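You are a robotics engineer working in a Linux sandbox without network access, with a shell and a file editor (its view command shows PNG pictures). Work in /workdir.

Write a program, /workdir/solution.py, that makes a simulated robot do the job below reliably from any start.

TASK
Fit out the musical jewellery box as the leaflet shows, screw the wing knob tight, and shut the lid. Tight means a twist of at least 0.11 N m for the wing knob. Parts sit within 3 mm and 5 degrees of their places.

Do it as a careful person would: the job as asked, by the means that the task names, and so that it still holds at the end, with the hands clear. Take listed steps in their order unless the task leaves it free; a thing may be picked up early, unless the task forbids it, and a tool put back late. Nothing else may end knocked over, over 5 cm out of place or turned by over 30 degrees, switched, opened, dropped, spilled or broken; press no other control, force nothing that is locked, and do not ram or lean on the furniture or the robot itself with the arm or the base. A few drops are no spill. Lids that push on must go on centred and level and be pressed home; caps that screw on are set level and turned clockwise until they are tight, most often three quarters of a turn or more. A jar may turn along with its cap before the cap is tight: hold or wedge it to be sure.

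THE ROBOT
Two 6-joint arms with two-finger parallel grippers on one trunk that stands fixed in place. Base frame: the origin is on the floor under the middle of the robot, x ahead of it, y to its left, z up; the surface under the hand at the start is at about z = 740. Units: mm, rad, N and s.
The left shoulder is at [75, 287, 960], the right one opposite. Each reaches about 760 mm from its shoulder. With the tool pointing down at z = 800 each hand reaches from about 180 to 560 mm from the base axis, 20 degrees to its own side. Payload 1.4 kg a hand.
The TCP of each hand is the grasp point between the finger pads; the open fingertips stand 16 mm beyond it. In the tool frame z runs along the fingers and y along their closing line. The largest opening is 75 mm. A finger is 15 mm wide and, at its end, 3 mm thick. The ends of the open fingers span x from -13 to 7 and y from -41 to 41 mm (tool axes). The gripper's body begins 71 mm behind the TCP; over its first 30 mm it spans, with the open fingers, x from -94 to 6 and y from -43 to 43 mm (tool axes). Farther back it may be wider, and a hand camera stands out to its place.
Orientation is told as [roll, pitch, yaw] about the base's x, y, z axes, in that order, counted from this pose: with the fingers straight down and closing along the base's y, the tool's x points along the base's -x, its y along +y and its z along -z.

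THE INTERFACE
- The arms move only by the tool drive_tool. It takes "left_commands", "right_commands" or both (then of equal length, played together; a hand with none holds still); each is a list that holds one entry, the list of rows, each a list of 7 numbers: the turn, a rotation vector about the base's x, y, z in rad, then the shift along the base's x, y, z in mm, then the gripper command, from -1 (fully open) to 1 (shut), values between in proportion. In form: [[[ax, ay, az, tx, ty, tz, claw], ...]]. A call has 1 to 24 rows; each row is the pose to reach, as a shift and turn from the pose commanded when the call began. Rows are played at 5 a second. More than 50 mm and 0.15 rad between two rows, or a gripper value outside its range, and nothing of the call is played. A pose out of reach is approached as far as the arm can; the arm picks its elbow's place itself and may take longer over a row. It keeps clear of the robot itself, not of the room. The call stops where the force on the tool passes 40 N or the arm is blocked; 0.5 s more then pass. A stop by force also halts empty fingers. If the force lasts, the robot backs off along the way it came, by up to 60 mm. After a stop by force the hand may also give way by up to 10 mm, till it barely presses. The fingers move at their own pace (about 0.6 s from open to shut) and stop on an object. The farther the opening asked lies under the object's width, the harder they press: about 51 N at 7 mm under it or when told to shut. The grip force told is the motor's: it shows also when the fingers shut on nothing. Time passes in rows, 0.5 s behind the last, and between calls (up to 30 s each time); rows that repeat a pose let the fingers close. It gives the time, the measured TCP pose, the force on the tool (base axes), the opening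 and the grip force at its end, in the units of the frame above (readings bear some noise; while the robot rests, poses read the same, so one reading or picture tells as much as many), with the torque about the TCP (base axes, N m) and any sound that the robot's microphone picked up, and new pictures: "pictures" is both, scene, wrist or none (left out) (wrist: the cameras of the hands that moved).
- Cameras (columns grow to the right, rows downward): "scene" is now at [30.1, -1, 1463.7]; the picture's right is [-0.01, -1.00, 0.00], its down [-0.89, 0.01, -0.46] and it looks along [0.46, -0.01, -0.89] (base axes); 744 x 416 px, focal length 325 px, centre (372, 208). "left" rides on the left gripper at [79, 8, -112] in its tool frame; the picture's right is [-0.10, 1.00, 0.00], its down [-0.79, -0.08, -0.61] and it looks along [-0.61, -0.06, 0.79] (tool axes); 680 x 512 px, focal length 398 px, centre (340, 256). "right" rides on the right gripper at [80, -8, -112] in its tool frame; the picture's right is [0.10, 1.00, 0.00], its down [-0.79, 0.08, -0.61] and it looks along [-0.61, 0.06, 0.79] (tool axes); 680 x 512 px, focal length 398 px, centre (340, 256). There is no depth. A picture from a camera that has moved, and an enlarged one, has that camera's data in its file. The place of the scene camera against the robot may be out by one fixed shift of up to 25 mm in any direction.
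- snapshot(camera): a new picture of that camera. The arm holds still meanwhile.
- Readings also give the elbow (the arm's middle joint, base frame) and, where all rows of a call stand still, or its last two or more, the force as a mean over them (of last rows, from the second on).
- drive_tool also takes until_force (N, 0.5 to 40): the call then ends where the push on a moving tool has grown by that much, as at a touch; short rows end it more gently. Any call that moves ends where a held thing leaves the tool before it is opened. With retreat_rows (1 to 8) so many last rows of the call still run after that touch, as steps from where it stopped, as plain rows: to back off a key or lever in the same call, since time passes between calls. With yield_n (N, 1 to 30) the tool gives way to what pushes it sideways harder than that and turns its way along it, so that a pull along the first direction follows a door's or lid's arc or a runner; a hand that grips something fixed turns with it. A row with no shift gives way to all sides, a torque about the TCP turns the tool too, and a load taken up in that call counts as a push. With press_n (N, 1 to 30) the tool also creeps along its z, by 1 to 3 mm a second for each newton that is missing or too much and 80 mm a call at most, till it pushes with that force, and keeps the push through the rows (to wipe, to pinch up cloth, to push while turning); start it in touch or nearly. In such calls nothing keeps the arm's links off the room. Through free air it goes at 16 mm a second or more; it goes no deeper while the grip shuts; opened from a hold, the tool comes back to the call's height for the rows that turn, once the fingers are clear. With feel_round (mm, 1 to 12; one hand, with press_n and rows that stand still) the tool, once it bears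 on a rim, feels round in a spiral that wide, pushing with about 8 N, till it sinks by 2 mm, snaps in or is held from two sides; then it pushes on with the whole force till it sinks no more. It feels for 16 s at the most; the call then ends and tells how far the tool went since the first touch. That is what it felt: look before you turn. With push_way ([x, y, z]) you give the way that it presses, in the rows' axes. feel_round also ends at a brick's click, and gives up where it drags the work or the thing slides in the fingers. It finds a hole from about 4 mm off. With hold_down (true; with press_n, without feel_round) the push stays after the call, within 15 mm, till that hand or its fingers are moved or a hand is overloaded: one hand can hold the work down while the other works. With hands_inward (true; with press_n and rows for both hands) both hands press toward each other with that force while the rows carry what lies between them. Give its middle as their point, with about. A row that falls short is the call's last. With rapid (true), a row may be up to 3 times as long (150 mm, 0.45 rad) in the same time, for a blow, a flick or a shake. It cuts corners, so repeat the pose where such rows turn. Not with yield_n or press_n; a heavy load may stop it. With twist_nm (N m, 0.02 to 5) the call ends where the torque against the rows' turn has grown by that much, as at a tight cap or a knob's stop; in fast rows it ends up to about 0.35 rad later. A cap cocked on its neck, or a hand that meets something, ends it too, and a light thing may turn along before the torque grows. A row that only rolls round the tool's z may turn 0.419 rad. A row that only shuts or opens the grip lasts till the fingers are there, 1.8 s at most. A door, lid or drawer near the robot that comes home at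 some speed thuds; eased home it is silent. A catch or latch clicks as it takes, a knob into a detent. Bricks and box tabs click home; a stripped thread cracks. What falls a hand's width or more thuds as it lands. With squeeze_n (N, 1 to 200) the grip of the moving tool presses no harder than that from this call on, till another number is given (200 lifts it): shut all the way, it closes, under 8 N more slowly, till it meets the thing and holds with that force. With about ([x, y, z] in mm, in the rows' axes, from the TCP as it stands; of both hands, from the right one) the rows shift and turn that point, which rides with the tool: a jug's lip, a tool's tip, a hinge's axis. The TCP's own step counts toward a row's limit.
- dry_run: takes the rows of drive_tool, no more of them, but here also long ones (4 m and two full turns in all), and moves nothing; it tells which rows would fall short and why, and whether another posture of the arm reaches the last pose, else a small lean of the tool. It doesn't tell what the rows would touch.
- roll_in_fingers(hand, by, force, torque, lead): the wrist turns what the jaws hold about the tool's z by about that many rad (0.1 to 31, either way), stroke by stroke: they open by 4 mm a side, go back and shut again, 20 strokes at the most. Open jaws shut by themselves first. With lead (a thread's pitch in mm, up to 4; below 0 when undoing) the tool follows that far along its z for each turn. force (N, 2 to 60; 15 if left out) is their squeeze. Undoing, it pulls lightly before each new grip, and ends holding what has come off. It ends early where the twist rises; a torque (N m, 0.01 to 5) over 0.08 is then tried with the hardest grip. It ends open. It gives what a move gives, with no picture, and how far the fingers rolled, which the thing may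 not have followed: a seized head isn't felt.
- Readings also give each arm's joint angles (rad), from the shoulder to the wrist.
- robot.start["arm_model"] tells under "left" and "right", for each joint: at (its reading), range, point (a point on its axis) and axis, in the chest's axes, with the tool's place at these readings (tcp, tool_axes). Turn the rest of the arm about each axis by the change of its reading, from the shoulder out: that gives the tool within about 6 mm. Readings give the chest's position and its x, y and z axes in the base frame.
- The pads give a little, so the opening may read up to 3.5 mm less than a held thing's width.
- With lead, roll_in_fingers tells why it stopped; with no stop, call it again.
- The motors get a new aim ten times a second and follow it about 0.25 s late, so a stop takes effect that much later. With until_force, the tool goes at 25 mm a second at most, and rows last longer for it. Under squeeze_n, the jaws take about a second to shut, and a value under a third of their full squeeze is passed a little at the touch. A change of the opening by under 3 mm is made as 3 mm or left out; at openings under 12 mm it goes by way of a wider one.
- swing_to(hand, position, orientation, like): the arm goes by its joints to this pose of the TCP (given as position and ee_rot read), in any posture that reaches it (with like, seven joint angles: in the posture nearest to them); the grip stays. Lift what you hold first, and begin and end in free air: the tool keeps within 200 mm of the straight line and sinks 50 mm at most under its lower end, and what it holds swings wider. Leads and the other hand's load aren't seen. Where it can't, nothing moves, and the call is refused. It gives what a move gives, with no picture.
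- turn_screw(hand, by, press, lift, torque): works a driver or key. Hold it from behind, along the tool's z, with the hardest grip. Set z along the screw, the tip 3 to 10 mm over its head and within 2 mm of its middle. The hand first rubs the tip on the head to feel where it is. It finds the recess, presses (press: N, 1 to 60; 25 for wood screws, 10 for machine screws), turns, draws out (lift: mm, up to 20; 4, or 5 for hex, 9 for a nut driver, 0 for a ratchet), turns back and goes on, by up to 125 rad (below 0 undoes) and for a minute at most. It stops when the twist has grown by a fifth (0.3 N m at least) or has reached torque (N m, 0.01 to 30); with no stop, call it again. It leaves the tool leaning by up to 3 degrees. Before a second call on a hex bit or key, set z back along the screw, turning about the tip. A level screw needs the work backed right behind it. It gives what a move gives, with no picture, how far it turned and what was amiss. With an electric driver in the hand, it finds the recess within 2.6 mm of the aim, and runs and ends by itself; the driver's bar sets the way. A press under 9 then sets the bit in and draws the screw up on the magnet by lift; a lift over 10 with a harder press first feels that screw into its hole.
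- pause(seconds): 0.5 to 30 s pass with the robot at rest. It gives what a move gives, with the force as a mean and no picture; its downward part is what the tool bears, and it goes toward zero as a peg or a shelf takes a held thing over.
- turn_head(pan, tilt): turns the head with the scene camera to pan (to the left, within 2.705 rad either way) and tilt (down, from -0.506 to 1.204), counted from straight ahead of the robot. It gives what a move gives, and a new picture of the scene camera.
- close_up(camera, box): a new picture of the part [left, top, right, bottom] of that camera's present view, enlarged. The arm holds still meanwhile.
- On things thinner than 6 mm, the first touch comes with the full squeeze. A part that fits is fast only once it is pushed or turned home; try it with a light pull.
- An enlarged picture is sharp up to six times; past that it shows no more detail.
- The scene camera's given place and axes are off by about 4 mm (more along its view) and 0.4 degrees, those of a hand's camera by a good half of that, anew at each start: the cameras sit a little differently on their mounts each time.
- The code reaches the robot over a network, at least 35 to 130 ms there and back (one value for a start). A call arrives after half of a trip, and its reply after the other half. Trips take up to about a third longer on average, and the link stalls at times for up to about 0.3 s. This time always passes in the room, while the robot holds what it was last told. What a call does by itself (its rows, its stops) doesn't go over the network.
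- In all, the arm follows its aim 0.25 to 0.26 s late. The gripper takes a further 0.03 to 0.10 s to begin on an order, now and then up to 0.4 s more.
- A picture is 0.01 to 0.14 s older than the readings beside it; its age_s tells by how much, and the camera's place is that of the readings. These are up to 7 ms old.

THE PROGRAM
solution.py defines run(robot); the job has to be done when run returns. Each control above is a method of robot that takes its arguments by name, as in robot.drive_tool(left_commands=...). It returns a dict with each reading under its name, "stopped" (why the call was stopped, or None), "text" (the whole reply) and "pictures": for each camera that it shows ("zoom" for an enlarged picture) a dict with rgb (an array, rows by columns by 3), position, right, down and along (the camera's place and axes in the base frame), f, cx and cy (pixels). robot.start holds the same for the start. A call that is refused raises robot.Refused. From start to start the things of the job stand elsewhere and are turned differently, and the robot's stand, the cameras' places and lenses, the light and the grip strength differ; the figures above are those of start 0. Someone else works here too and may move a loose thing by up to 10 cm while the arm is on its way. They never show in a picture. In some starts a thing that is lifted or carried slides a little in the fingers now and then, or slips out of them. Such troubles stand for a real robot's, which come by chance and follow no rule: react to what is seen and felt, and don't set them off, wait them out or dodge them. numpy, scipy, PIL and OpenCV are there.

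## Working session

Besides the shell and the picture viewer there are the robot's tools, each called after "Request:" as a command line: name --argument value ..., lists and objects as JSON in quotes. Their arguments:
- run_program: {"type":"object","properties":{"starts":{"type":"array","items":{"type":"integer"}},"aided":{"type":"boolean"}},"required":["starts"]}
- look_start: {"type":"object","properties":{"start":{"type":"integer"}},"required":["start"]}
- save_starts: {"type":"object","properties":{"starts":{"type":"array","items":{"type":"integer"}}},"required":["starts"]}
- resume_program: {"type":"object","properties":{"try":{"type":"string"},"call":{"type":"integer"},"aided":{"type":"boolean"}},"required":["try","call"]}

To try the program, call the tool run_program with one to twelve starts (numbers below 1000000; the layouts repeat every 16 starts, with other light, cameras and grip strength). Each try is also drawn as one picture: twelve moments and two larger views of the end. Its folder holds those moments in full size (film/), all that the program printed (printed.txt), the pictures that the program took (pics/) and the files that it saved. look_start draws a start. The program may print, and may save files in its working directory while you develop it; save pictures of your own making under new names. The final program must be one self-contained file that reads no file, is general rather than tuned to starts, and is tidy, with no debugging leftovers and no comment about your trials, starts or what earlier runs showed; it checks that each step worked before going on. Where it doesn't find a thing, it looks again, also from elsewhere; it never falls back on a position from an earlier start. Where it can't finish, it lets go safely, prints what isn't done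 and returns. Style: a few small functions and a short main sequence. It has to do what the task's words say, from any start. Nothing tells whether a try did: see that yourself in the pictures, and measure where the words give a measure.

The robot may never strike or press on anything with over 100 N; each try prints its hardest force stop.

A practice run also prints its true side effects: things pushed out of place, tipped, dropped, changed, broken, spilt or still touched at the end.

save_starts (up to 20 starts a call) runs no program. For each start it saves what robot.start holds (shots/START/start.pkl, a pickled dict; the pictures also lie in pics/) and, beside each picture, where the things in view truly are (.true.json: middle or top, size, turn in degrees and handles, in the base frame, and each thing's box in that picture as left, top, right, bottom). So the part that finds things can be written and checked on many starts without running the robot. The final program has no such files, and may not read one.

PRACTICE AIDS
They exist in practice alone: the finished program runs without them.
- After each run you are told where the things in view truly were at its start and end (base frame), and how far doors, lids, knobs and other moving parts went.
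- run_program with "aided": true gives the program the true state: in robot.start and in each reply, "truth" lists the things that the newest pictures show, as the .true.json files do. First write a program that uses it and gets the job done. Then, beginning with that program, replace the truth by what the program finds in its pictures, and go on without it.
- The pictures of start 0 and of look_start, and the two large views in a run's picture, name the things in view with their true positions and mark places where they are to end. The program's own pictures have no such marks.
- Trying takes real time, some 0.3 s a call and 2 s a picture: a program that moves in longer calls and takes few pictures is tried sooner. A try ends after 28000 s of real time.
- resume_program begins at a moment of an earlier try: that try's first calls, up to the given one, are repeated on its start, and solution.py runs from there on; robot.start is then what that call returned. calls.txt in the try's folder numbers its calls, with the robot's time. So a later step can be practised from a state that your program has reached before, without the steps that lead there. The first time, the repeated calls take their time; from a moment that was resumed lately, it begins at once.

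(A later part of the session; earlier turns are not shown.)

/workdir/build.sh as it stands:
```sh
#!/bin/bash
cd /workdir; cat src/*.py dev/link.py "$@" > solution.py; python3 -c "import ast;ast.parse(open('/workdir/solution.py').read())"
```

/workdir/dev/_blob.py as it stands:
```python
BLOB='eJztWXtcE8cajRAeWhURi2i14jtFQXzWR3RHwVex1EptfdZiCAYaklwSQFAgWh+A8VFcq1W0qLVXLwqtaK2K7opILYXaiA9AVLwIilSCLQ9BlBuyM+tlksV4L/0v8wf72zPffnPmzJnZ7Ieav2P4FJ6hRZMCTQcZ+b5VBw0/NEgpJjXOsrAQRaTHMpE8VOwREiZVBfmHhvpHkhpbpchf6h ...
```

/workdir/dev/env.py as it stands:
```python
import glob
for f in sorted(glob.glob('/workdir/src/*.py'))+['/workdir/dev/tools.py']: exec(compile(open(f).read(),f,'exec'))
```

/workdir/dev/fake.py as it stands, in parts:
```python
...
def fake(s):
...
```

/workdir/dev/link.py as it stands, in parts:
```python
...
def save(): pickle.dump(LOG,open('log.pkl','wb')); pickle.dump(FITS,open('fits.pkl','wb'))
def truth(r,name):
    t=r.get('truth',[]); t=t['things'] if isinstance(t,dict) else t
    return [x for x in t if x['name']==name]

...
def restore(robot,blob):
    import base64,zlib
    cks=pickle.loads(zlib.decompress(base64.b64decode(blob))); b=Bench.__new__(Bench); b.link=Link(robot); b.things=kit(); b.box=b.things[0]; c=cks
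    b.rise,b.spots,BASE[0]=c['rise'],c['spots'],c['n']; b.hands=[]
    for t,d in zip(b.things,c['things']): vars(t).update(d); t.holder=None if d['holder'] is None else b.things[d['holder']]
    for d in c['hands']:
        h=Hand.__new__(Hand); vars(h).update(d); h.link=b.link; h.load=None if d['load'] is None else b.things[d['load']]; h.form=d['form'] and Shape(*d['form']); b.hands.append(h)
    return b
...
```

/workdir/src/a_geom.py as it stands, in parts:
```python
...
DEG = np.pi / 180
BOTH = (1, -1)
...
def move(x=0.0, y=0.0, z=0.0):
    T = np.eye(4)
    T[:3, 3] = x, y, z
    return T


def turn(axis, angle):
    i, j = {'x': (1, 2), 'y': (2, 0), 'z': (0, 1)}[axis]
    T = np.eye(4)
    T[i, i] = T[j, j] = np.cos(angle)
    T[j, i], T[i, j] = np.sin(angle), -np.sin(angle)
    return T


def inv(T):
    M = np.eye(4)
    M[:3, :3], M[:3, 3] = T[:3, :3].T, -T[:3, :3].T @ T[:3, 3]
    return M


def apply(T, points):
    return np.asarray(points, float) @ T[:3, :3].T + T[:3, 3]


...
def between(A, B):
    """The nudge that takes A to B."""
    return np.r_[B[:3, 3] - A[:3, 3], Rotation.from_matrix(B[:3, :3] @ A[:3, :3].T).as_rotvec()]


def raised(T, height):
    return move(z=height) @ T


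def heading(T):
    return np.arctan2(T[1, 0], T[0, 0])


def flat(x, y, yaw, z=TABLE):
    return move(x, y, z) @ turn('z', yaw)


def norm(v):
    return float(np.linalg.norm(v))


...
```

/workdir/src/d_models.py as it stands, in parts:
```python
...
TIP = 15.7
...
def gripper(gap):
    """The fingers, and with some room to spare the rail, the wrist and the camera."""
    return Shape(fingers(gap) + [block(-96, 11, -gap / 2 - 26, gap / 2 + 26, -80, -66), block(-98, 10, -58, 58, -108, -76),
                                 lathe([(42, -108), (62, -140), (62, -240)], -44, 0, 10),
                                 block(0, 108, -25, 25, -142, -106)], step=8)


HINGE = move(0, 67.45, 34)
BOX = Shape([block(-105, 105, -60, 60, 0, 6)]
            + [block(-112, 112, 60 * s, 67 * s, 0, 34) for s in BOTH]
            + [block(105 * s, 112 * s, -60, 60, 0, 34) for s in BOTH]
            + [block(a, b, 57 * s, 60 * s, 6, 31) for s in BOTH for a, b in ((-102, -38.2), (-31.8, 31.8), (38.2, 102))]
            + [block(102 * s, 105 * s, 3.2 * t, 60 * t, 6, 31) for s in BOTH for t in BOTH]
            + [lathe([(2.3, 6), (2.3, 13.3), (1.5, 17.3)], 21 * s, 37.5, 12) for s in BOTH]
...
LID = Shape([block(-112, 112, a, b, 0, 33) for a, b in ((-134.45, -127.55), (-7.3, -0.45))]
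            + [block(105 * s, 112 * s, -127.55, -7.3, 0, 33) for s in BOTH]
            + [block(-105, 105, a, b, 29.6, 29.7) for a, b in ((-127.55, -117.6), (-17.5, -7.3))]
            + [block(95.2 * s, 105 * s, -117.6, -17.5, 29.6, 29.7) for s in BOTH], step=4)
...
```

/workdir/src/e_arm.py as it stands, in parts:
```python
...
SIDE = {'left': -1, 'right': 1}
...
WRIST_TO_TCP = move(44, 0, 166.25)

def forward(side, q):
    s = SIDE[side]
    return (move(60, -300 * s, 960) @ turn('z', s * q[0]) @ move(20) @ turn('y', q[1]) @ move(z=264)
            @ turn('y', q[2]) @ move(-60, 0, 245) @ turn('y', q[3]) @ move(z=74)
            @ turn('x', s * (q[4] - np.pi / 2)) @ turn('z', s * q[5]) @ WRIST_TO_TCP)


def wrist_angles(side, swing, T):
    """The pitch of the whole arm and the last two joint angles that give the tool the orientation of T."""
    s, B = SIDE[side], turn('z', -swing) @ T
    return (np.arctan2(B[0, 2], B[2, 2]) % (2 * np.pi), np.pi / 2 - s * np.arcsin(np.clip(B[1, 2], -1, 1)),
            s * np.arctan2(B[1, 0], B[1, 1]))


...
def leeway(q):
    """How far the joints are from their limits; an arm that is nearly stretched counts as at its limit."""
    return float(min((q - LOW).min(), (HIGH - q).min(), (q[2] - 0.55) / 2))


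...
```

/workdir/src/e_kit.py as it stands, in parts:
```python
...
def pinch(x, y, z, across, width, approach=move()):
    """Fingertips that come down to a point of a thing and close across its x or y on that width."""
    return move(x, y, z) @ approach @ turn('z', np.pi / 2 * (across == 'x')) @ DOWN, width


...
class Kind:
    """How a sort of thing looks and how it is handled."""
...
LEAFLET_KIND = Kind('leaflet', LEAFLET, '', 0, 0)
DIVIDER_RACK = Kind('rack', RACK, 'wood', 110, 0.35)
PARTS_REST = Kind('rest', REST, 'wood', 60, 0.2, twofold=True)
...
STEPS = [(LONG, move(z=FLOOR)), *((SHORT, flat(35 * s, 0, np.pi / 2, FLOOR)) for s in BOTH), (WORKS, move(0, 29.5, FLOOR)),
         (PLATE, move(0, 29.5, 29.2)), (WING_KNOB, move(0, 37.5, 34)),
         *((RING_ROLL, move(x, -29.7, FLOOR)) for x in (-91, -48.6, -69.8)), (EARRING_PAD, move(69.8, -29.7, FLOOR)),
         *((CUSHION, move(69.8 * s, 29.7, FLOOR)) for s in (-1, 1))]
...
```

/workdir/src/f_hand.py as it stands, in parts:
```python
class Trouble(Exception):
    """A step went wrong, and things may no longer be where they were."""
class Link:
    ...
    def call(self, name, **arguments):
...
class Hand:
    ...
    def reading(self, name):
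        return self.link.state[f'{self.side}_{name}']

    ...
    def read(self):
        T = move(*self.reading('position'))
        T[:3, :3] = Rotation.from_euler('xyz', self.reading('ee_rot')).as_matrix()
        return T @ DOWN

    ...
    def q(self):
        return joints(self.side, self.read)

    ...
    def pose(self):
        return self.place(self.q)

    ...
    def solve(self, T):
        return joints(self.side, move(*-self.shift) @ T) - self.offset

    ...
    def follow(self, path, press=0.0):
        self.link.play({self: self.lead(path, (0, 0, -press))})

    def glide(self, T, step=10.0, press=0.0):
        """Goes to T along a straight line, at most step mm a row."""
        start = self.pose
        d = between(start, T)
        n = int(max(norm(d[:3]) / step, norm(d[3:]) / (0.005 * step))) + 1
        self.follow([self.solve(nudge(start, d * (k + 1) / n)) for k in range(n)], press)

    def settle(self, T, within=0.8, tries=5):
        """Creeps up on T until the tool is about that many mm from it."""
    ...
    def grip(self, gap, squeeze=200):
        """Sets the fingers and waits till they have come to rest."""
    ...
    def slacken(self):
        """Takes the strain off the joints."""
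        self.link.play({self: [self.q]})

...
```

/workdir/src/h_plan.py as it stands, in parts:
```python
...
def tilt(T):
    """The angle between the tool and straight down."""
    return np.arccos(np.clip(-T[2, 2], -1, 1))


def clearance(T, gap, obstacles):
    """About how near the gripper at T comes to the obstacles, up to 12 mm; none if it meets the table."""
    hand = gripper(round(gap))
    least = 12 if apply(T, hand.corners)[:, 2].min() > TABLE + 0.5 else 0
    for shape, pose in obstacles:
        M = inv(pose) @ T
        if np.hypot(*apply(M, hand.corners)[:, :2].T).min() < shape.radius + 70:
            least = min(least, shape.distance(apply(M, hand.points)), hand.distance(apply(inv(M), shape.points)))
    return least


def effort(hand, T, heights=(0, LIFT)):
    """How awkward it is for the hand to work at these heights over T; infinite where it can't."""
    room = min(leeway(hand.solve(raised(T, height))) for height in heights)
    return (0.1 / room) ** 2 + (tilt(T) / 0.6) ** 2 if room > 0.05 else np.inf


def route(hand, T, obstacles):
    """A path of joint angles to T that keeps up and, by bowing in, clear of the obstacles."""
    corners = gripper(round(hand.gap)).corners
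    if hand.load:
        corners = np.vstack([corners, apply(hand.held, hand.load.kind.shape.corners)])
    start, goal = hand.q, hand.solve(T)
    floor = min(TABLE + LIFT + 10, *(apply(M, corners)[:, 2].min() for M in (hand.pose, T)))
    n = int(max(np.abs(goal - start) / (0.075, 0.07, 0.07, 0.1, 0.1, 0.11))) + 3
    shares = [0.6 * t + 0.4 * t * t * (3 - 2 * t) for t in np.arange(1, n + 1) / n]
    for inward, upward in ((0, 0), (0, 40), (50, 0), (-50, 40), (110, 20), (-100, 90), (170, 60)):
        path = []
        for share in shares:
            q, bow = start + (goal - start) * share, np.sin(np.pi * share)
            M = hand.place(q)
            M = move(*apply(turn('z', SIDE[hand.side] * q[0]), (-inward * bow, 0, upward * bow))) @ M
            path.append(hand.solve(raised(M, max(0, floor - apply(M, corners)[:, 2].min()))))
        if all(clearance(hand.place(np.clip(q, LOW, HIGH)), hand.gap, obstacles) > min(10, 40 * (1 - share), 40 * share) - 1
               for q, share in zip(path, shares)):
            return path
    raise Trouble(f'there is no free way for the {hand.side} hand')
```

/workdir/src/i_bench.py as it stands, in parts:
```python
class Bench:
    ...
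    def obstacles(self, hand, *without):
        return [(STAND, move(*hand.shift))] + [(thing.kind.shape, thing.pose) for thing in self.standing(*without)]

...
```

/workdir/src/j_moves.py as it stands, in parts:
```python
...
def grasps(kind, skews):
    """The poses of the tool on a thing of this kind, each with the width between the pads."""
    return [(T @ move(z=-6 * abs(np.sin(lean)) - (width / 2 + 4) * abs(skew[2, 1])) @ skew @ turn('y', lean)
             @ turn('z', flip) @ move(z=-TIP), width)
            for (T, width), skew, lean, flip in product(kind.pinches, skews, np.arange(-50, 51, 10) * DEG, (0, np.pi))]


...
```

```bash
cd /workdir; cat > dev/e12.py <<'EOF'
def run(robot):
    b=restore(robot,BLOB); h=b.hands[1]; L=b.link
    try:
        knob=h.pose@h.held; slot=inv(b.box.pose)@knob; yaw=np.round(heading(slot)/np.pi)*np.pi
        tool=lambda z,a=0: b.box.pose@flat(0,37.5,yaw-a*DEG,z)@inv(h.held)
        def show(k,pic=True):
            K=inv(b.box.pose)@h.pose@h.held; r=L.call('snapshot',camera='right') if pic else {}; t=truth(r,'wing knob'); bx=truth(r,'jewellery box')
            print(k,K[:3,3].round(1),'%.1f'%((yaw-heading(K))/DEG%360),'lag %.1f'%(between(h.aim,h.read)[5]/DEG),h.reading('contact_force'),h.reading('torque')[2],h.gap,L.state.get('sound') or '',t and (t[0]['centre'][2],t[0]['yaw']),bx and bx[0]['yaw'])
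        h.glide(tool(45),3); h.settle(tool(45),.6); h.glide(tool(37),1.5); z=40
        for k in range(9):
            for a in (0,60,120):
                h.follow([h.solve(tool(z,c)) for c in np.linspace(a,a+60,11)[1:]],3)
                if a==120 or abs(h.reading('torque')[2])>.13: show('%d %d'%(k,a+60),a==120)
                if abs(h.reading('torque')[2])>.25: break
            z=(inv(b.box.pose)@h.pose@h.held)[2,3]; tight=abs(h.reading('torque')[2])>.25
            h.slacken(); h.grip(40)
            if tight: break
            h.follow([h.solve(tool(z,c)) for c in np.linspace(180,0,23)[1:]]); h.settle(tool(z),1.2); h.slacken(); h.grip(0,20)
        h.glide(raised(h.pose,25)); show('off'); L.call('close_up',camera='right',box=[240,100,440,250])
    except Trouble as t: print(t)
    finally: save()
EOF
./build.sh dev/_blob.py dev/e12.py
```

```text
(no output)
```

Request:
resume_program --try "021_start1" --call 258 --aided true

```text
start 1: the program ran to its end; ended at 606 s after 118 calls; force stops 0; side effects: music winder is still touched; picture: runs/023_start1/film.png
truly, at the start (base frame, mm): jewellery box middle [396.0, -146.0, 757.0], turned -88.0 degrees; long divider middle [308.0, 95.0, 761.0], turned 4.0 degrees; short divider middle [311.0, 50.0, 761.0], turned 4.0 degrees; short divider middle [314.0, 5.0, 761.0], turned 4.0 degrees; music movement middle [377.0, -442.0, 757.0], turned 125.0 degrees; movement cover middle [295.0, 251.0, 756.0], turned 24.0 degrees; ring roll middle [254.0, -191.0, 757.0], turned -143.0 degrees; ring roll middle [243.0, -56.0, 757.0], turned 59.0 degrees; ring roll middle [198.0, -496.0, 757.0], turned -44.0 degrees; watch pillow middle [405.0, -341.0, 757.0], turned 46.0 degrees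; watch pillow middle [251.0, -401.0, 757.0], turned 40.0 degrees; earring pad middle [512.0, -415.0, 755.0], turned -5.0 degrees; wing knob middle [515.0, 143.0, 746.0], turned -45.0 degrees; divider rack middle [311.0, 50.0, 748.0], turned -86.0 degrees; parts rest middle [318.0, 261.0, 747.0], turned 24.0 degrees; jewellery box glass lid middle [530.0, -141.0, 753.0], turned to 180.0 degrees (shut 0.0, open 180.0)
truly, at the end (base frame, mm): jewellery box middle [396.0, -146.0, 757.0], turned -88.0 degrees; long divider middle [396.0, -146.0, 759.0], turned 92.0 degrees; short divider middle [394.0, -111.0, 759.0], turned 2.0 degrees; short divider middle [397.0, -181.0, 759.0], turned 2.0 degrees; music movement middle [421.0, -147.0, 782.0], turned -88.0 degrees; movement cover middle [421.0, -146.0, 790.0], turned -88.0 degrees; ring roll middle [254.0, -191.0, 757.0], turned -143.0 degrees; ring roll middle [243.0, -56.0, 757.0], turned 59.0 degrees; ring roll middle [198.0, -496.0, 757.0], turned -44.0 degrees; watch pillow middle [405.0, -341.0, 757.0], turned 46.0 degrees; watch pillow middle [251.0, -401.0, 757.0], turned 40.0 degrees; earring pad middle [512.0, -415.0, 755.0], turned -5.0 degrees; wing knob middle [429.0, -146.0, 806.0], turned -88.0 degrees; jewellery box glass lid middle [531.0, -141.0, 753.0], turned to 180.0 degrees (shut 0.0, open 180.0); divider rack middle [311.0, 46.0, 748.0], turned -86.0 degrees; card drawer middle [338.0, 565.0, 755.0], turned -94.0 degrees
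truly, parts that move: jewellery box glass lid turns from 0 (shut) to 180 (open) degrees: 180 at the start, 180 to 180 on the way, 180 at the end
0 180 [ 1.3 36.8 39.3] 179.3 lag 1.4 [0.6, -0.7, 1.4] 0.09 3.1  (791.0, -87.0) -88.0
1 180 [-0.6 36.9 39.4] 179.3 lag 1.3 [1.4, 1.0, 2.9] 0.07 3.1  (791.0, 93.0) -88.0
2 180 [-1.3 36.6 39.2] 179.5 lag 1.1 [-1.3, -0.3, 1.6] 0.1 3.1  (790.0, -87.0) -88.0
3 180 [-0.8 37.  38.6] 179.2 lag 1.4 [2.5, 0.5, 2.5] 0.03 3.4  (790.0, 93.0) -88.0
4 180 [-1.5 37.1 38.3] 179.3 lag 1.3 [1.1, 0.7, 2.9] 0.09 3.1  (790.0, -87.0) -88.0
5 180 [-2.8 37.2 38.2] 179.3 lag 1.3 [2.6, 1.2, 3.3] 0.08 3.1  (789.0, 93.0) -88.0
6 180 [-1.9 36.6 37.6] 179.3 lag 1.3 [-0.1, 0.5, 1.0] 0.05 3.1  (789.0, -87.0) -88.0
7 180 [-2.5 36.9 37.2] 179.2 lag 1.4 [-0.3, 0.7, 1.1] 0.07 3.1  (788.0, 93.0) -88.0
8 180 [-2.9 36.8 36.6] 179.4 lag 1.2 [0.5, 0.2, 0.6] 0.09 3.1  (788.0, -87.0) -88.0
off [ 2.5 33.2 55.5] 0.0 lag -0.1 [-0.9, -0.7, -3.7] 0.01 3.1  (806.0, -88.0) -88.0
```

```bash
cd /workdir; python3 - <<'EOF'
s=open('/workdir/dev/e12.py').read()
a=s.index("        for k in range(9):"); b=s.index("        h.glide(raised(h.pose,25))")
s=s[:a]+'''        tight=False
        for k in range(19):
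            for a in ((0,) if k<11 else range(0,180,20)):
                n=180 if k<11 else 20
                h.follow([h.solve(tool(z,c)) for c in np.linspace(a,a+n,n//8+2)[1:]],3)
                tq=abs(h.reading('torque')[2]); lag=between(h.aim,h.read)[5]/DEG
                if (a+n==180 and k>8) or tq>.12 or lag>1.8: show('%d %d'%(k,a+n))
                tight+=tq>.16
                if tight>3: break
            z=(inv(b.box.pose)@h.pose@h.held)[2,3]
            h.slacken(); h.grip(40)
            if tight>3 or k==18: break
            h.follow([h.solve(tool(z,c)) for c in np.linspace(180,0,23)[1:]]); h.slacken(); h.grip(0,30)
'''+s[b:]
open('/workdir/dev/e12.py','w').write(s)
EOF
./build.sh dev/_blob.py dev/e12.py
```

```text
(no output)
```

Request:
resume_program --try "021_start1" --call 258 --aided true

```text
start 1: the program ran to its end; ended at 635 s after 132 calls; force stops 0; side effects: none; picture: runs/024_start1/film.png
truly, at the start (base frame, mm): jewellery box middle [396.0, -146.0, 757.0], turned -88.0 degrees; long divider middle [308.0, 95.0, 761.0], turned 4.0 degrees; short divider middle [311.0, 50.0, 761.0], turned 4.0 degrees; short divider middle [314.0, 5.0, 761.0], turned 4.0 degrees; music movement middle [377.0, -442.0, 757.0], turned 125.0 degrees; movement cover middle [295.0, 251.0, 756.0], turned 24.0 degrees; ring roll middle [254.0, -191.0, 757.0], turned -143.0 degrees; ring roll middle [243.0, -56.0, 757.0], turned 59.0 degrees; ring roll middle [198.0, -496.0, 757.0], turned -44.0 degrees; watch pillow middle [405.0, -341.0, 757.0], turned 46.0 degrees; watch pillow middle [251.0, -401.0, 757.0], turned 40.0 degrees; earring pad middle [512.0, -415.0, 755.0], turned -5.0 degrees; wing knob middle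 [515.0, 143.0, 746.0], turned -45.0 degrees; divider rack middle [311.0, 50.0, 748.0], turned -86.0 degrees; parts rest middle [318.0, 261.0, 747.0], turned 24.0 degrees; jewellery box glass lid middle [530.0, -141.0, 753.0], turned to 180.0 degrees (shut 0.0, open 180.0)
truly, at the end (base frame, mm): jewellery box middle [397.0, -142.0, 757.0], turned -94.0 degrees; long divider middle [396.0, -142.0, 759.0], turned 87.0 degrees; short divider middle [398.0, -106.0, 759.0], turned -4.0 degrees; short divider middle [395.0, -177.0, 759.0], turned -4.0 degrees; music movement middle [426.0, -143.0, 763.0], turned -95.0 degrees; movement cover middle [426.0, -142.0, 771.0], turned -95.0 degrees; ring roll middle [254.0, -191.0, 757.0], turned -143.0 degrees; ring roll middle [243.0, -56.0, 757.0], turned 59.0 degrees; ring roll middle [198.0, -496.0, 757.0], turned -44.0 degrees; watch pillow middle [405.0, -341.0, 757.0], turned 46.0 degrees; watch pillow middle [251.0, -401.0, 757.0], turned 40.0 degrees; earring pad middle [512.0, -415.0, 755.0], turned -5.0 degrees; wing knob middle [434.0, -144.0, 787.0], turned 20.0 degrees; jewellery box glass lid middle [531.0, -150.0, 753.0], turned to 180.0 degrees (shut 0.0, open 180.0); divider rack middle [311.0, 46.0, 748.0], turned -86.0 degrees; card drawer middle [338.0, 565.0, 755.0], turned -94.0 degrees
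truly, parts that move: jewellery box glass lid turns from 0 (shut) to 180 (open) degrees: 180 at the start, 180 to 180 on the way, 180 at the end
5 180 [-2.1 37.3 39.8] 178.8 lag 1.8 [1.0, 1.2, 2.5] 0.07 3.1  (789.0, 93.0) -88.0
9 180 [-2.6 37.1 38.1] 178.9 lag 1.7 [0.4, 0.5, 0.8] 0.07 3.1  (788.0, 93.0) -88.0
10 180 [-2.5 37.2 37.6] 178.9 lag 1.6 [0.4, 1.0, 0.1] 0.03 3.1  (787.0, -87.0) -88.0
11 100 [-0.1 35.1 37. ] 99.1 lag 1.9 [-1.3, -0.6, 3.1] 0.03 3.1  (787.0, 173.0) -88.0
11 120 [-0.8 35.7 36.9] 119.0 lag 2.0 [-1.7, 0.4, 4.5] 0.09 3.1  (787.0, 153.0) -88.0
11 180 [-2.5 37.3 36.9] 178.6 lag 1.9 [0.0, 1.2, 1.3] 0.15 3.1  (787.0, 94.0) -88.0
12 20 [ 3.3 37.  37.7] 18.1 lag 2.9 [-0.9, -0.9, 2.2] 0.25 3.1  (787.0, 75.0) -88.0
12 40 [ 2.5 36.3 37.9] 37.4 lag 3.7 [-2.5, -2.0, 2.2] 0.37 3.1  (787.0, 56.0) -88.0
12 60 [ 1.9 35.9 37.7] 56.1 lag 5.0 [-3.0, -1.2, 2.0] 0.57 3.4  (787.0, 38.0) -88.0
12 80 [ 1.2 35.5 37.6] 76.3 lag 4.8 [-0.7, 0.0, 0.6] 0.6 4.8  (787.0, 24.0) -90.0
off [ 0.3 35.6 58.3] 75.4 lag 0.2 [0.3, 0.8, -2.3] 0.04 39.8  (787.0, 20.0) -94.0
```

```bash
cd /workdir; cat > src/l_lid.py <<'EOF'


# ---------------------------------------------------------------- the lid

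FORK = 60  # the opening of the fingers that carry the lid between them


def lid_at(box, angle):
    return box @ HINGE @ turn('x', -angle)


def fork_at(box, angle, side, radius, slant, swing, flip):
    """The pose in which open fingers, coming from one side, bear the lid's edge on the lower of them."""
    lid = lid_at(box, angle)
    along = (box @ turn('z', swing))[:3, :3] @ (-side * np.sin(slant), 0, -np.cos(slant))
    T = move(*apply(lid, (112 * side, -radius, np.interp(angle / DEG, (55, 95), (0, 33)))))
    T[:3, :3] = Rotation.align_vectors([along, lid[:3, 2]], [(0, 0, 1), (0, 1, 0)], (np.inf, 1))[0].as_matrix()
    overlap = np.interp(angle / DEG, (5, 25), (9, 18))
    return T @ move(0, np.interp(angle / DEG, (55, 95), (FORK / 2, -FORK / 2)), overlap - TIP) @ turn('z', flip)


def track_cost(bench, hand, track, gap):
    """How awkward a list of poses is for the hand, each with the lid's angle there."""
    cost = max(0.1 / max(leeway(hand.solve(T)), 1e-3) for _, T in track) ** 2
    fixed = bench.obstacles(hand, bench.box) + [(BOX, bench.box.pose)]
    if cost < 4 and all(clearance(T, gap, fixed) > 0.5 and clearance(raised(T, -8 * (angle > 0.3)), gap, fixed[:2]) > 3
                        and clearance(T, gap + 10, [(LID, lid_at(bench.box.pose, angle))]) > 1 for angle, T in track[::-1]):
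        return cost
    return np.inf


def lid_plan(bench):
    """How one hand raises the lid by a wall and the other then carries it down: for each, the hand and its track."""
    box = bench.box.pose
    for top in (135 * DEG, 145 * DEG):
        lifts, forks = [], []
        for hand, (grasp, _) in product(bench.hands, grasps(LID_KIND, [move()])):
            track = [(angle, lid_at(box, angle) @ grasp) for angle in np.linspace(np.pi, top, 13)]
            cost = track_cost(bench, hand, track[::6], 24) + effort(hand, track[0][1]) / 4
            lifts += [(cost + 60 / norm(grasp[1:3, 3]), hand, track)] * (cost < np.inf)
        for hand, side, first, last, slant, swing, flip in product(
                bench.hands, BOTH, (100, 65), (115, 80), (45 * DEG, 58 * DEG), np.arange(-40, 41, 20) * DEG, (0, np.pi)):
            def pose(angle):
                return angle, fork_at(box, angle, side, np.interp(angle, (0.3, top), (last, first)), slant, swing, flip)

            cost = track_cost(bench, hand, [pose(angle) for angle in np.linspace(top, 12 / last, 6)], FORK)
            if cost < np.inf:
                forks.append((cost + swing ** 2 + 60 / first + 100 / last, hand,
                              [pose(angle) for angle in np.linspace(top, 12 / last, 36)]))
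        for (_, lifter, lift), (_, carrier, fork) in sorted(product(lifts, forks), key=lambda pair: pair[0][0] + pair[1][0]):
            if lifter is not carrier and all(apart(lifter, lift[-1][1] @ move(z=-back), carrier, fork[0][1] @ move(z=-out))
                                             for back, out in ((0, 0), (0, 50), (50, 0))):
                return lifter, [T for _, T in lift], carrier, [T for _, T in fork]
    raise Trouble('there is no way to shut the lid')
EOF
python3 - <<'EOF'
p='/workdir/src/e_kit.py'; s=open(p).read()
s=s.replace("DIVIDER_RACK =","""LID_KIND = Kind('lid', LID, '', 0, 0,
                (*(pinch(108.5 * s, -y, 16, 'x', 7, turn('x', np.pi)) for s in BOTH for y in (60, 95)),
                 *(pinch(x, -131, 16, 'y', 7, turn('x', np.pi)) for x in (-65, 65))), 20)
DIVIDER_RACK =""",1)
open(p,'w').write(s)
p='/workdir/src/e_arm.py'; s=open(p).read()
a=s.index("def forward("); b=s.index("def wrist_angles")
s=s[:a]+'''def links(side, q):
    """The frames of the elbow, the forearm's end, the wrist and the tool."""
    s = SIDE[side]
    elbow = move(60, -300 * s, 960) @ turn('z', s * q[0]) @ move(20) @ turn('y', q[1]) @ move(z=264) @ turn('y', q[2])
    forearm = elbow @ move(-60, 0, 245)
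    wrist = forearm @ turn('y', q[3]) @ move(z=74) @ turn('x', s * (q[4] - np.pi / 2)) @ turn('z', s * q[5])
    return elbow, forearm, wrist, wrist @ WRIST_TO_TCP


def forward(side, q):
    return links(side, q)[-1]


'''+s[b:]
open(p,'w').write(s)
p='/workdir/src/h_plan.py'; s=open(p).read()
s=s.replace("def route(",'''def apart(hand, T, other, M):
    """Whether the two arms keep clear of each other with their tools at these poses."""
    chains = [np.array([frame[:3, 3] for frame in links(h.side, h.solve(pose))]) for h, pose in ((hand, T), (other, M))]
    a, b = (np.linspace(chain[:-1], chain[1:], 6).reshape(-1, 3) for chain in chains)
    return np.linalg.norm(a[:, None] - b, axis=2).min() > 125 and clearance(T, 30, [(gripper(75), M)]) > 11


def route(''')
s=s.replace("if np.hypot(*apply(M, hand.corners)[:, :2].T).min() < shape.radius + 70:","if np.hypot(*apply(M, hand.corners)[:, :2].T).min() < shape.radius + 70:")
open(p,'w').write(s)
EOF
cat > /tmp/l.py <<'EOF'
exec(open('/workdir/dev/fake.py').read())
for s in map(int,sys.argv[1:]):
    b=fake(s); t0=time.time()
    for kind,seat in STEPS:
        th=[t for t in b.things if t.kind is kind and t.holder is not b.box][0]; th.slot=seat; th.holder=b.box; th.pose=b.box.pose@seat
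    try:
        A,la,B,fk=lid_plan(b); f=lambda T:(inv(b.box.pose)@T)
        print(s,A.side,f(la[0])[:3,3].round(),round(tilt(la[0])/DEG),round(tilt(la[-1])/DEG),'%.2f'%min(leeway(A.solve(T)) for T in la),'|',B.side,f(fk[0])[:3,3].round(),f(fk[-1])[:3,3].round(),f(fk[0])[:3,2],'%.2f'%min(leeway(B.solve(T)) for T in fk),'%.0fs'%(time.time()-t0),flush=True)
    except Trouble as t: print(s,t)
EOF
export OMP_NUM_THREADS=1; python3 /tmp/l.py 0 1 2 3 4 5 6 7 > /tmp/o1 2>&1 & python3 /tmp/l.py 8 9 10 11 12 13 14 15 >/tmp/o2 2>&1; wait; cat /tmp/o1 /tmp/o2
```

```text
Traceback (most recent call last):
  File "/tmp/l.py", line 7, in <module>
    A,la,B,fk=lid_plan(b); f=lambda T:(inv(b.box.pose)@T)
              ~~~~~~~~^^^
  File "/workdir/src/l_lid.py", line 40, in lid_plan
    lifts += [(cost + 60 / norm(grasp[1:3, 3]), hand, track)] * (cost < np.inf)
             ~~~~~~~~~~~~~~~~~~~~~~~~~~~~~~~~~~~~~~~~~~~~~~~~~^~~~~~~~~~~~~~~~~
TypeError: can't multiply sequence by non-int of type 'numpy.bool'
Traceback (most recent call last):
  File "/tmp/l.py", line 7, in <module>
    A,la,B,fk=lid_plan(b); f=lambda T:(inv(b.box.pose)@T)
              ~~~~~~~~^^^
  File "/workdir/src/l_lid.py", line 40, in lid_plan
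    lifts += [(cost + 60 / norm(grasp[1:3, 3]), hand, track)] * (cost < np.inf)
             ~~~~~~~~~~~~~~~~~~~~~~~~~~~~~~~~~~~~~~~~~~~~~~~~~^~~~~~~~~~~~~~~~~
TypeError: can't multiply sequence by non-int of type 'numpy.bool'
```

```bash
cd /workdir; ls; ls src dev; wc -l src/*.py; cat build.sh; cat src/a_geom.py src/b_shape.py
```

```text
build.sh
d0
dev
mont.py
old
pics
runs
shots
solution.py
src
start0
util.py
dev:
_blob.py
an2.py
base0.py
base1.py
blob.py
c_box.py
c_box2.py
c_err.py
c_grip.py
c_parts.py
e1.py
e10.py
e11.py
e12.py
e2.py
e3.py
e4.py
e5.py
e6.py
e7.py
e8.py
e9.py
env.py
fake.py
fg.py
kin0.py
kin1.py
layouts.pkl
layouts.py
link.py
tools.py

src:
a_geom.py
b_shape.py
c_fit.py
d_models.py
e_arm.py
e_kit.py
f_hand.py
g_find.py
h_plan.py
i_bench.py
j_moves.py
l_lid.py
   71 src/a_geom.py
   97 src/b_shape.py
  187 src/c_fit.py
   64 src/d_models.py
   55 src/e_arm.py
   76 src/e_kit.py
  174 src/f_hand.py
  149 src/g_find.py
   56 src/h_plan.py
   93 src/i_bench.py
  206 src/j_moves.py
   54 src/l_lid.py
 1282 total
#!/bin/bash
cd /workdir; cat src/*.py dev/link.py "$@" > solution.py; python3 -c "import ast;ast.parse(open('/workdir/solution.py').read())"
from dataclasses import dataclass, replace
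from functools import cache
from itertools import product

import cv2
import numpy as np
from scipy import ndimage
from scipy.spatial import ConvexHull
from scipy.spatial.transform import Rotation

TABLE = 740.0
DEG = np.pi / 180
BOTH = (1, -1)


# ---------------------------------------------------------------- poses

def move(x=0.0, y=0.0, z=0.0):
    T = np.eye(4)
    T[:3, 3] = x, y, z
    return T


def turn(axis, angle):
    i, j = {'x': (1, 2), 'y': (2, 0), 'z': (0, 1)}[axis]
    T = np.eye(4)
    T[i, i] = T[j, j] = np.cos(angle)
    T[j, i], T[i, j] = np.sin(angle), -np.sin(angle)
    return T


def inv(T):
    M = np.eye(4)
    M[:3, :3], M[:3, 3] = T[:3, :3].T, -T[:3, :3].T @ T[:3, 3]
    return M


def apply(T, points):
    return np.asarray(points, float) @ T[:3, :3].T + T[:3, 3]


def nudge(T, d):
    """T shifted by d[:3] and turned about its own origin by d[3:], both in the outer axes."""
    M = T.copy()
    M[:3, :3] = Rotation.from_rotvec(d[3:]).as_matrix() @ T[:3, :3]
    M[:3, 3] += d[:3]
    return M


def between(A, B):
    """The nudge that takes A to B."""
    return np.r_[B[:3, 3] - A[:3, 3], Rotation.from_matrix(B[:3, :3] @ A[:3, :3].T).as_rotvec()]


def raised(T, height):
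    return move(z=height) @ T


def heading(T):
    return np.arctan2(T[1, 0], T[0, 0])


def flat(x, y, yaw, z=TABLE):
    return move(x, y, z) @ turn('z', yaw)


def norm(v):
    return float(np.linalg.norm(v))


DOWN = turn('y', np.pi)


# ---------------------------------------------------------------- shapes

def block(x0, x1, y0, y1, z0, z1):
    return np.array([(x, y, z) for x in (x0, x1) for y in (y0, y1) for z in (z0, z1)], float)


def lathe(profile, x=0.0, y=0.0, sides=24):
    """An upright round body from (radius, height) pairs."""
    a = np.arange(sides) * 2 * np.pi / sides
    return np.array([(x + r * np.cos(t), y + r * np.sin(t), z) for r, z in profile for t in a])


def slab(length, width, radius, profile, sides=4):
    """A body with a rounded oblong plan from (inset, height) pairs."""
    points = []
    for k, (sx, sy) in enumerate(((1, 1), (-1, 1), (-1, -1), (1, -1))):
        for a in (k + np.linspace(0, 1, sides + 1)) * np.pi / 2:
            points += [(sx * (length / 2 - radius) + (radius - inset) * np.cos(a),
                        sy * (width / 2 - radius) + (radius - inset) * np.sin(a), z) for inset, z in profile]
    return np.array(points)


def disc(radius, x, y, z, sides=16):
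    """A hole or a dot, of which only the rim matters."""
    return lathe([(radius, z), (radius, z + 0.05)], x, y, sides)


def plank(corners, thickness=5.1):
    return np.array([(x, y, z) for x, z in corners for y in (-thickness / 2, thickness / 2)])


def rounding(radius, z, way):
    """The (inset, height) pairs of a rounded top (way 1) or bottom (way -1)."""
    return [(radius * (1 - np.cos(a)), z - way * radius * (1 - np.sin(a))) for a in np.linspace(0, np.pi / 2, 4)]


class Shape:
    """A union of convex solids, with points spread along their edges."""

    def __init__(self, solids, step=2.0, crease=35):
        self.solids, self.step, self.crease, self.planes, rows = solids, step, crease, [], []
        self.corners = np.vstack(solids)
        self.radius = np.hypot(*self.corners[:, :2].T).max()
        first = 0
        for corners in solids:
            hull = ConvexHull(corners)
            self.planes.append(np.unique(hull.equations.round(5), axis=0))
            for i, others in enumerate(hull.neighbors):
                for k, j in enumerate(others):
                    n1, n2 = hull.equations[i, :3], hull.equations[j, :3]
                    if i < j and n1 @ n2 < 0.99999:
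                        a, b = np.delete(hull.simplices[i], k)
                        n = max(1, round(norm(corners[b] - corners[a]) / step))
                        rows += [(first + a, first + b, (m + 0.5) / n, *n1, *n2) for m in range(n)]
            first += len(corners)
        rows = np.array(rows)
        self.ends, self.share = rows[:, :2].astype(int), rows[:, 2:3]
        a, b = self.corners[self.ends[:, 0]], self.corners[self.ends[:, 1]]
        self.points = a + (b - a) * self.share
        self.along = (b - a) / np.linalg.norm(b - a, axis=1, keepdims=True)
        self.n1, self.n2 = rows[:, 3:6], rows[:, 6:9]
        self.sharp = (self.n1 * self.n2).sum(1) < np.cos(crease * DEG)
        touching = sum(((self.points @ p[:, :3].T + p[:, 3]).max(1) < 0.02).astype(int) for p in self.planes)
        self.free = touching < 2

    def hides(self, eye, points, margin=-0.05):
        """Which points lie behind or in the shape, grown by margin, as seen from eye."""
        hidden = np.zeros(len(points), bool)
        for p in self.planes:
            at_eye = p[:, :3] @ eye + p[:, 3] - margin
            at_point = points @ p[:, :3].T + p[:, 3] - margin
            cross = at_eye / (at_eye - at_point + 1e-12)
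            enter = np.where((at_eye > 0) & (at_point <= 0), cross, 0).max(1)
            leave = np.where((at_eye <= 0) & (at_point > 0), cross, 1).min(1)
            hidden |= (enter < leave) & ~((at_eye > 0) & (at_point > 0)).any(1)
        return hidden

    def distance(self, points):
        """About how far the nearest of the points lies outside the shape."""
        outside = np.maximum(self.corners.min(0) - points, points - self.corners.max(0)).max(1)
        near = points[outside < 12]
        if not len(near):
            return outside.min()
        return min(12, *((near @ p[:, :3].T + p[:, 3]).max(1).min() for p in self.planes))

    def edges(self, eye):
        """The numbers of the edge points that show from eye."""
        sight = eye - self.points
        f1, f2 = (sight * self.n1).sum(1) > 0, (sight * self.n2).sum(1) > 0
        found = np.flatnonzero(self.free & ((f1 != f2) | (self.sharp & f1)))
        return found[~self.hides(eye, self.points[found])]


def joined(*placed, step=3.0):
    return Shape([apply(T, solid) for shape, T in placed for solid in shape.solids], step)
```

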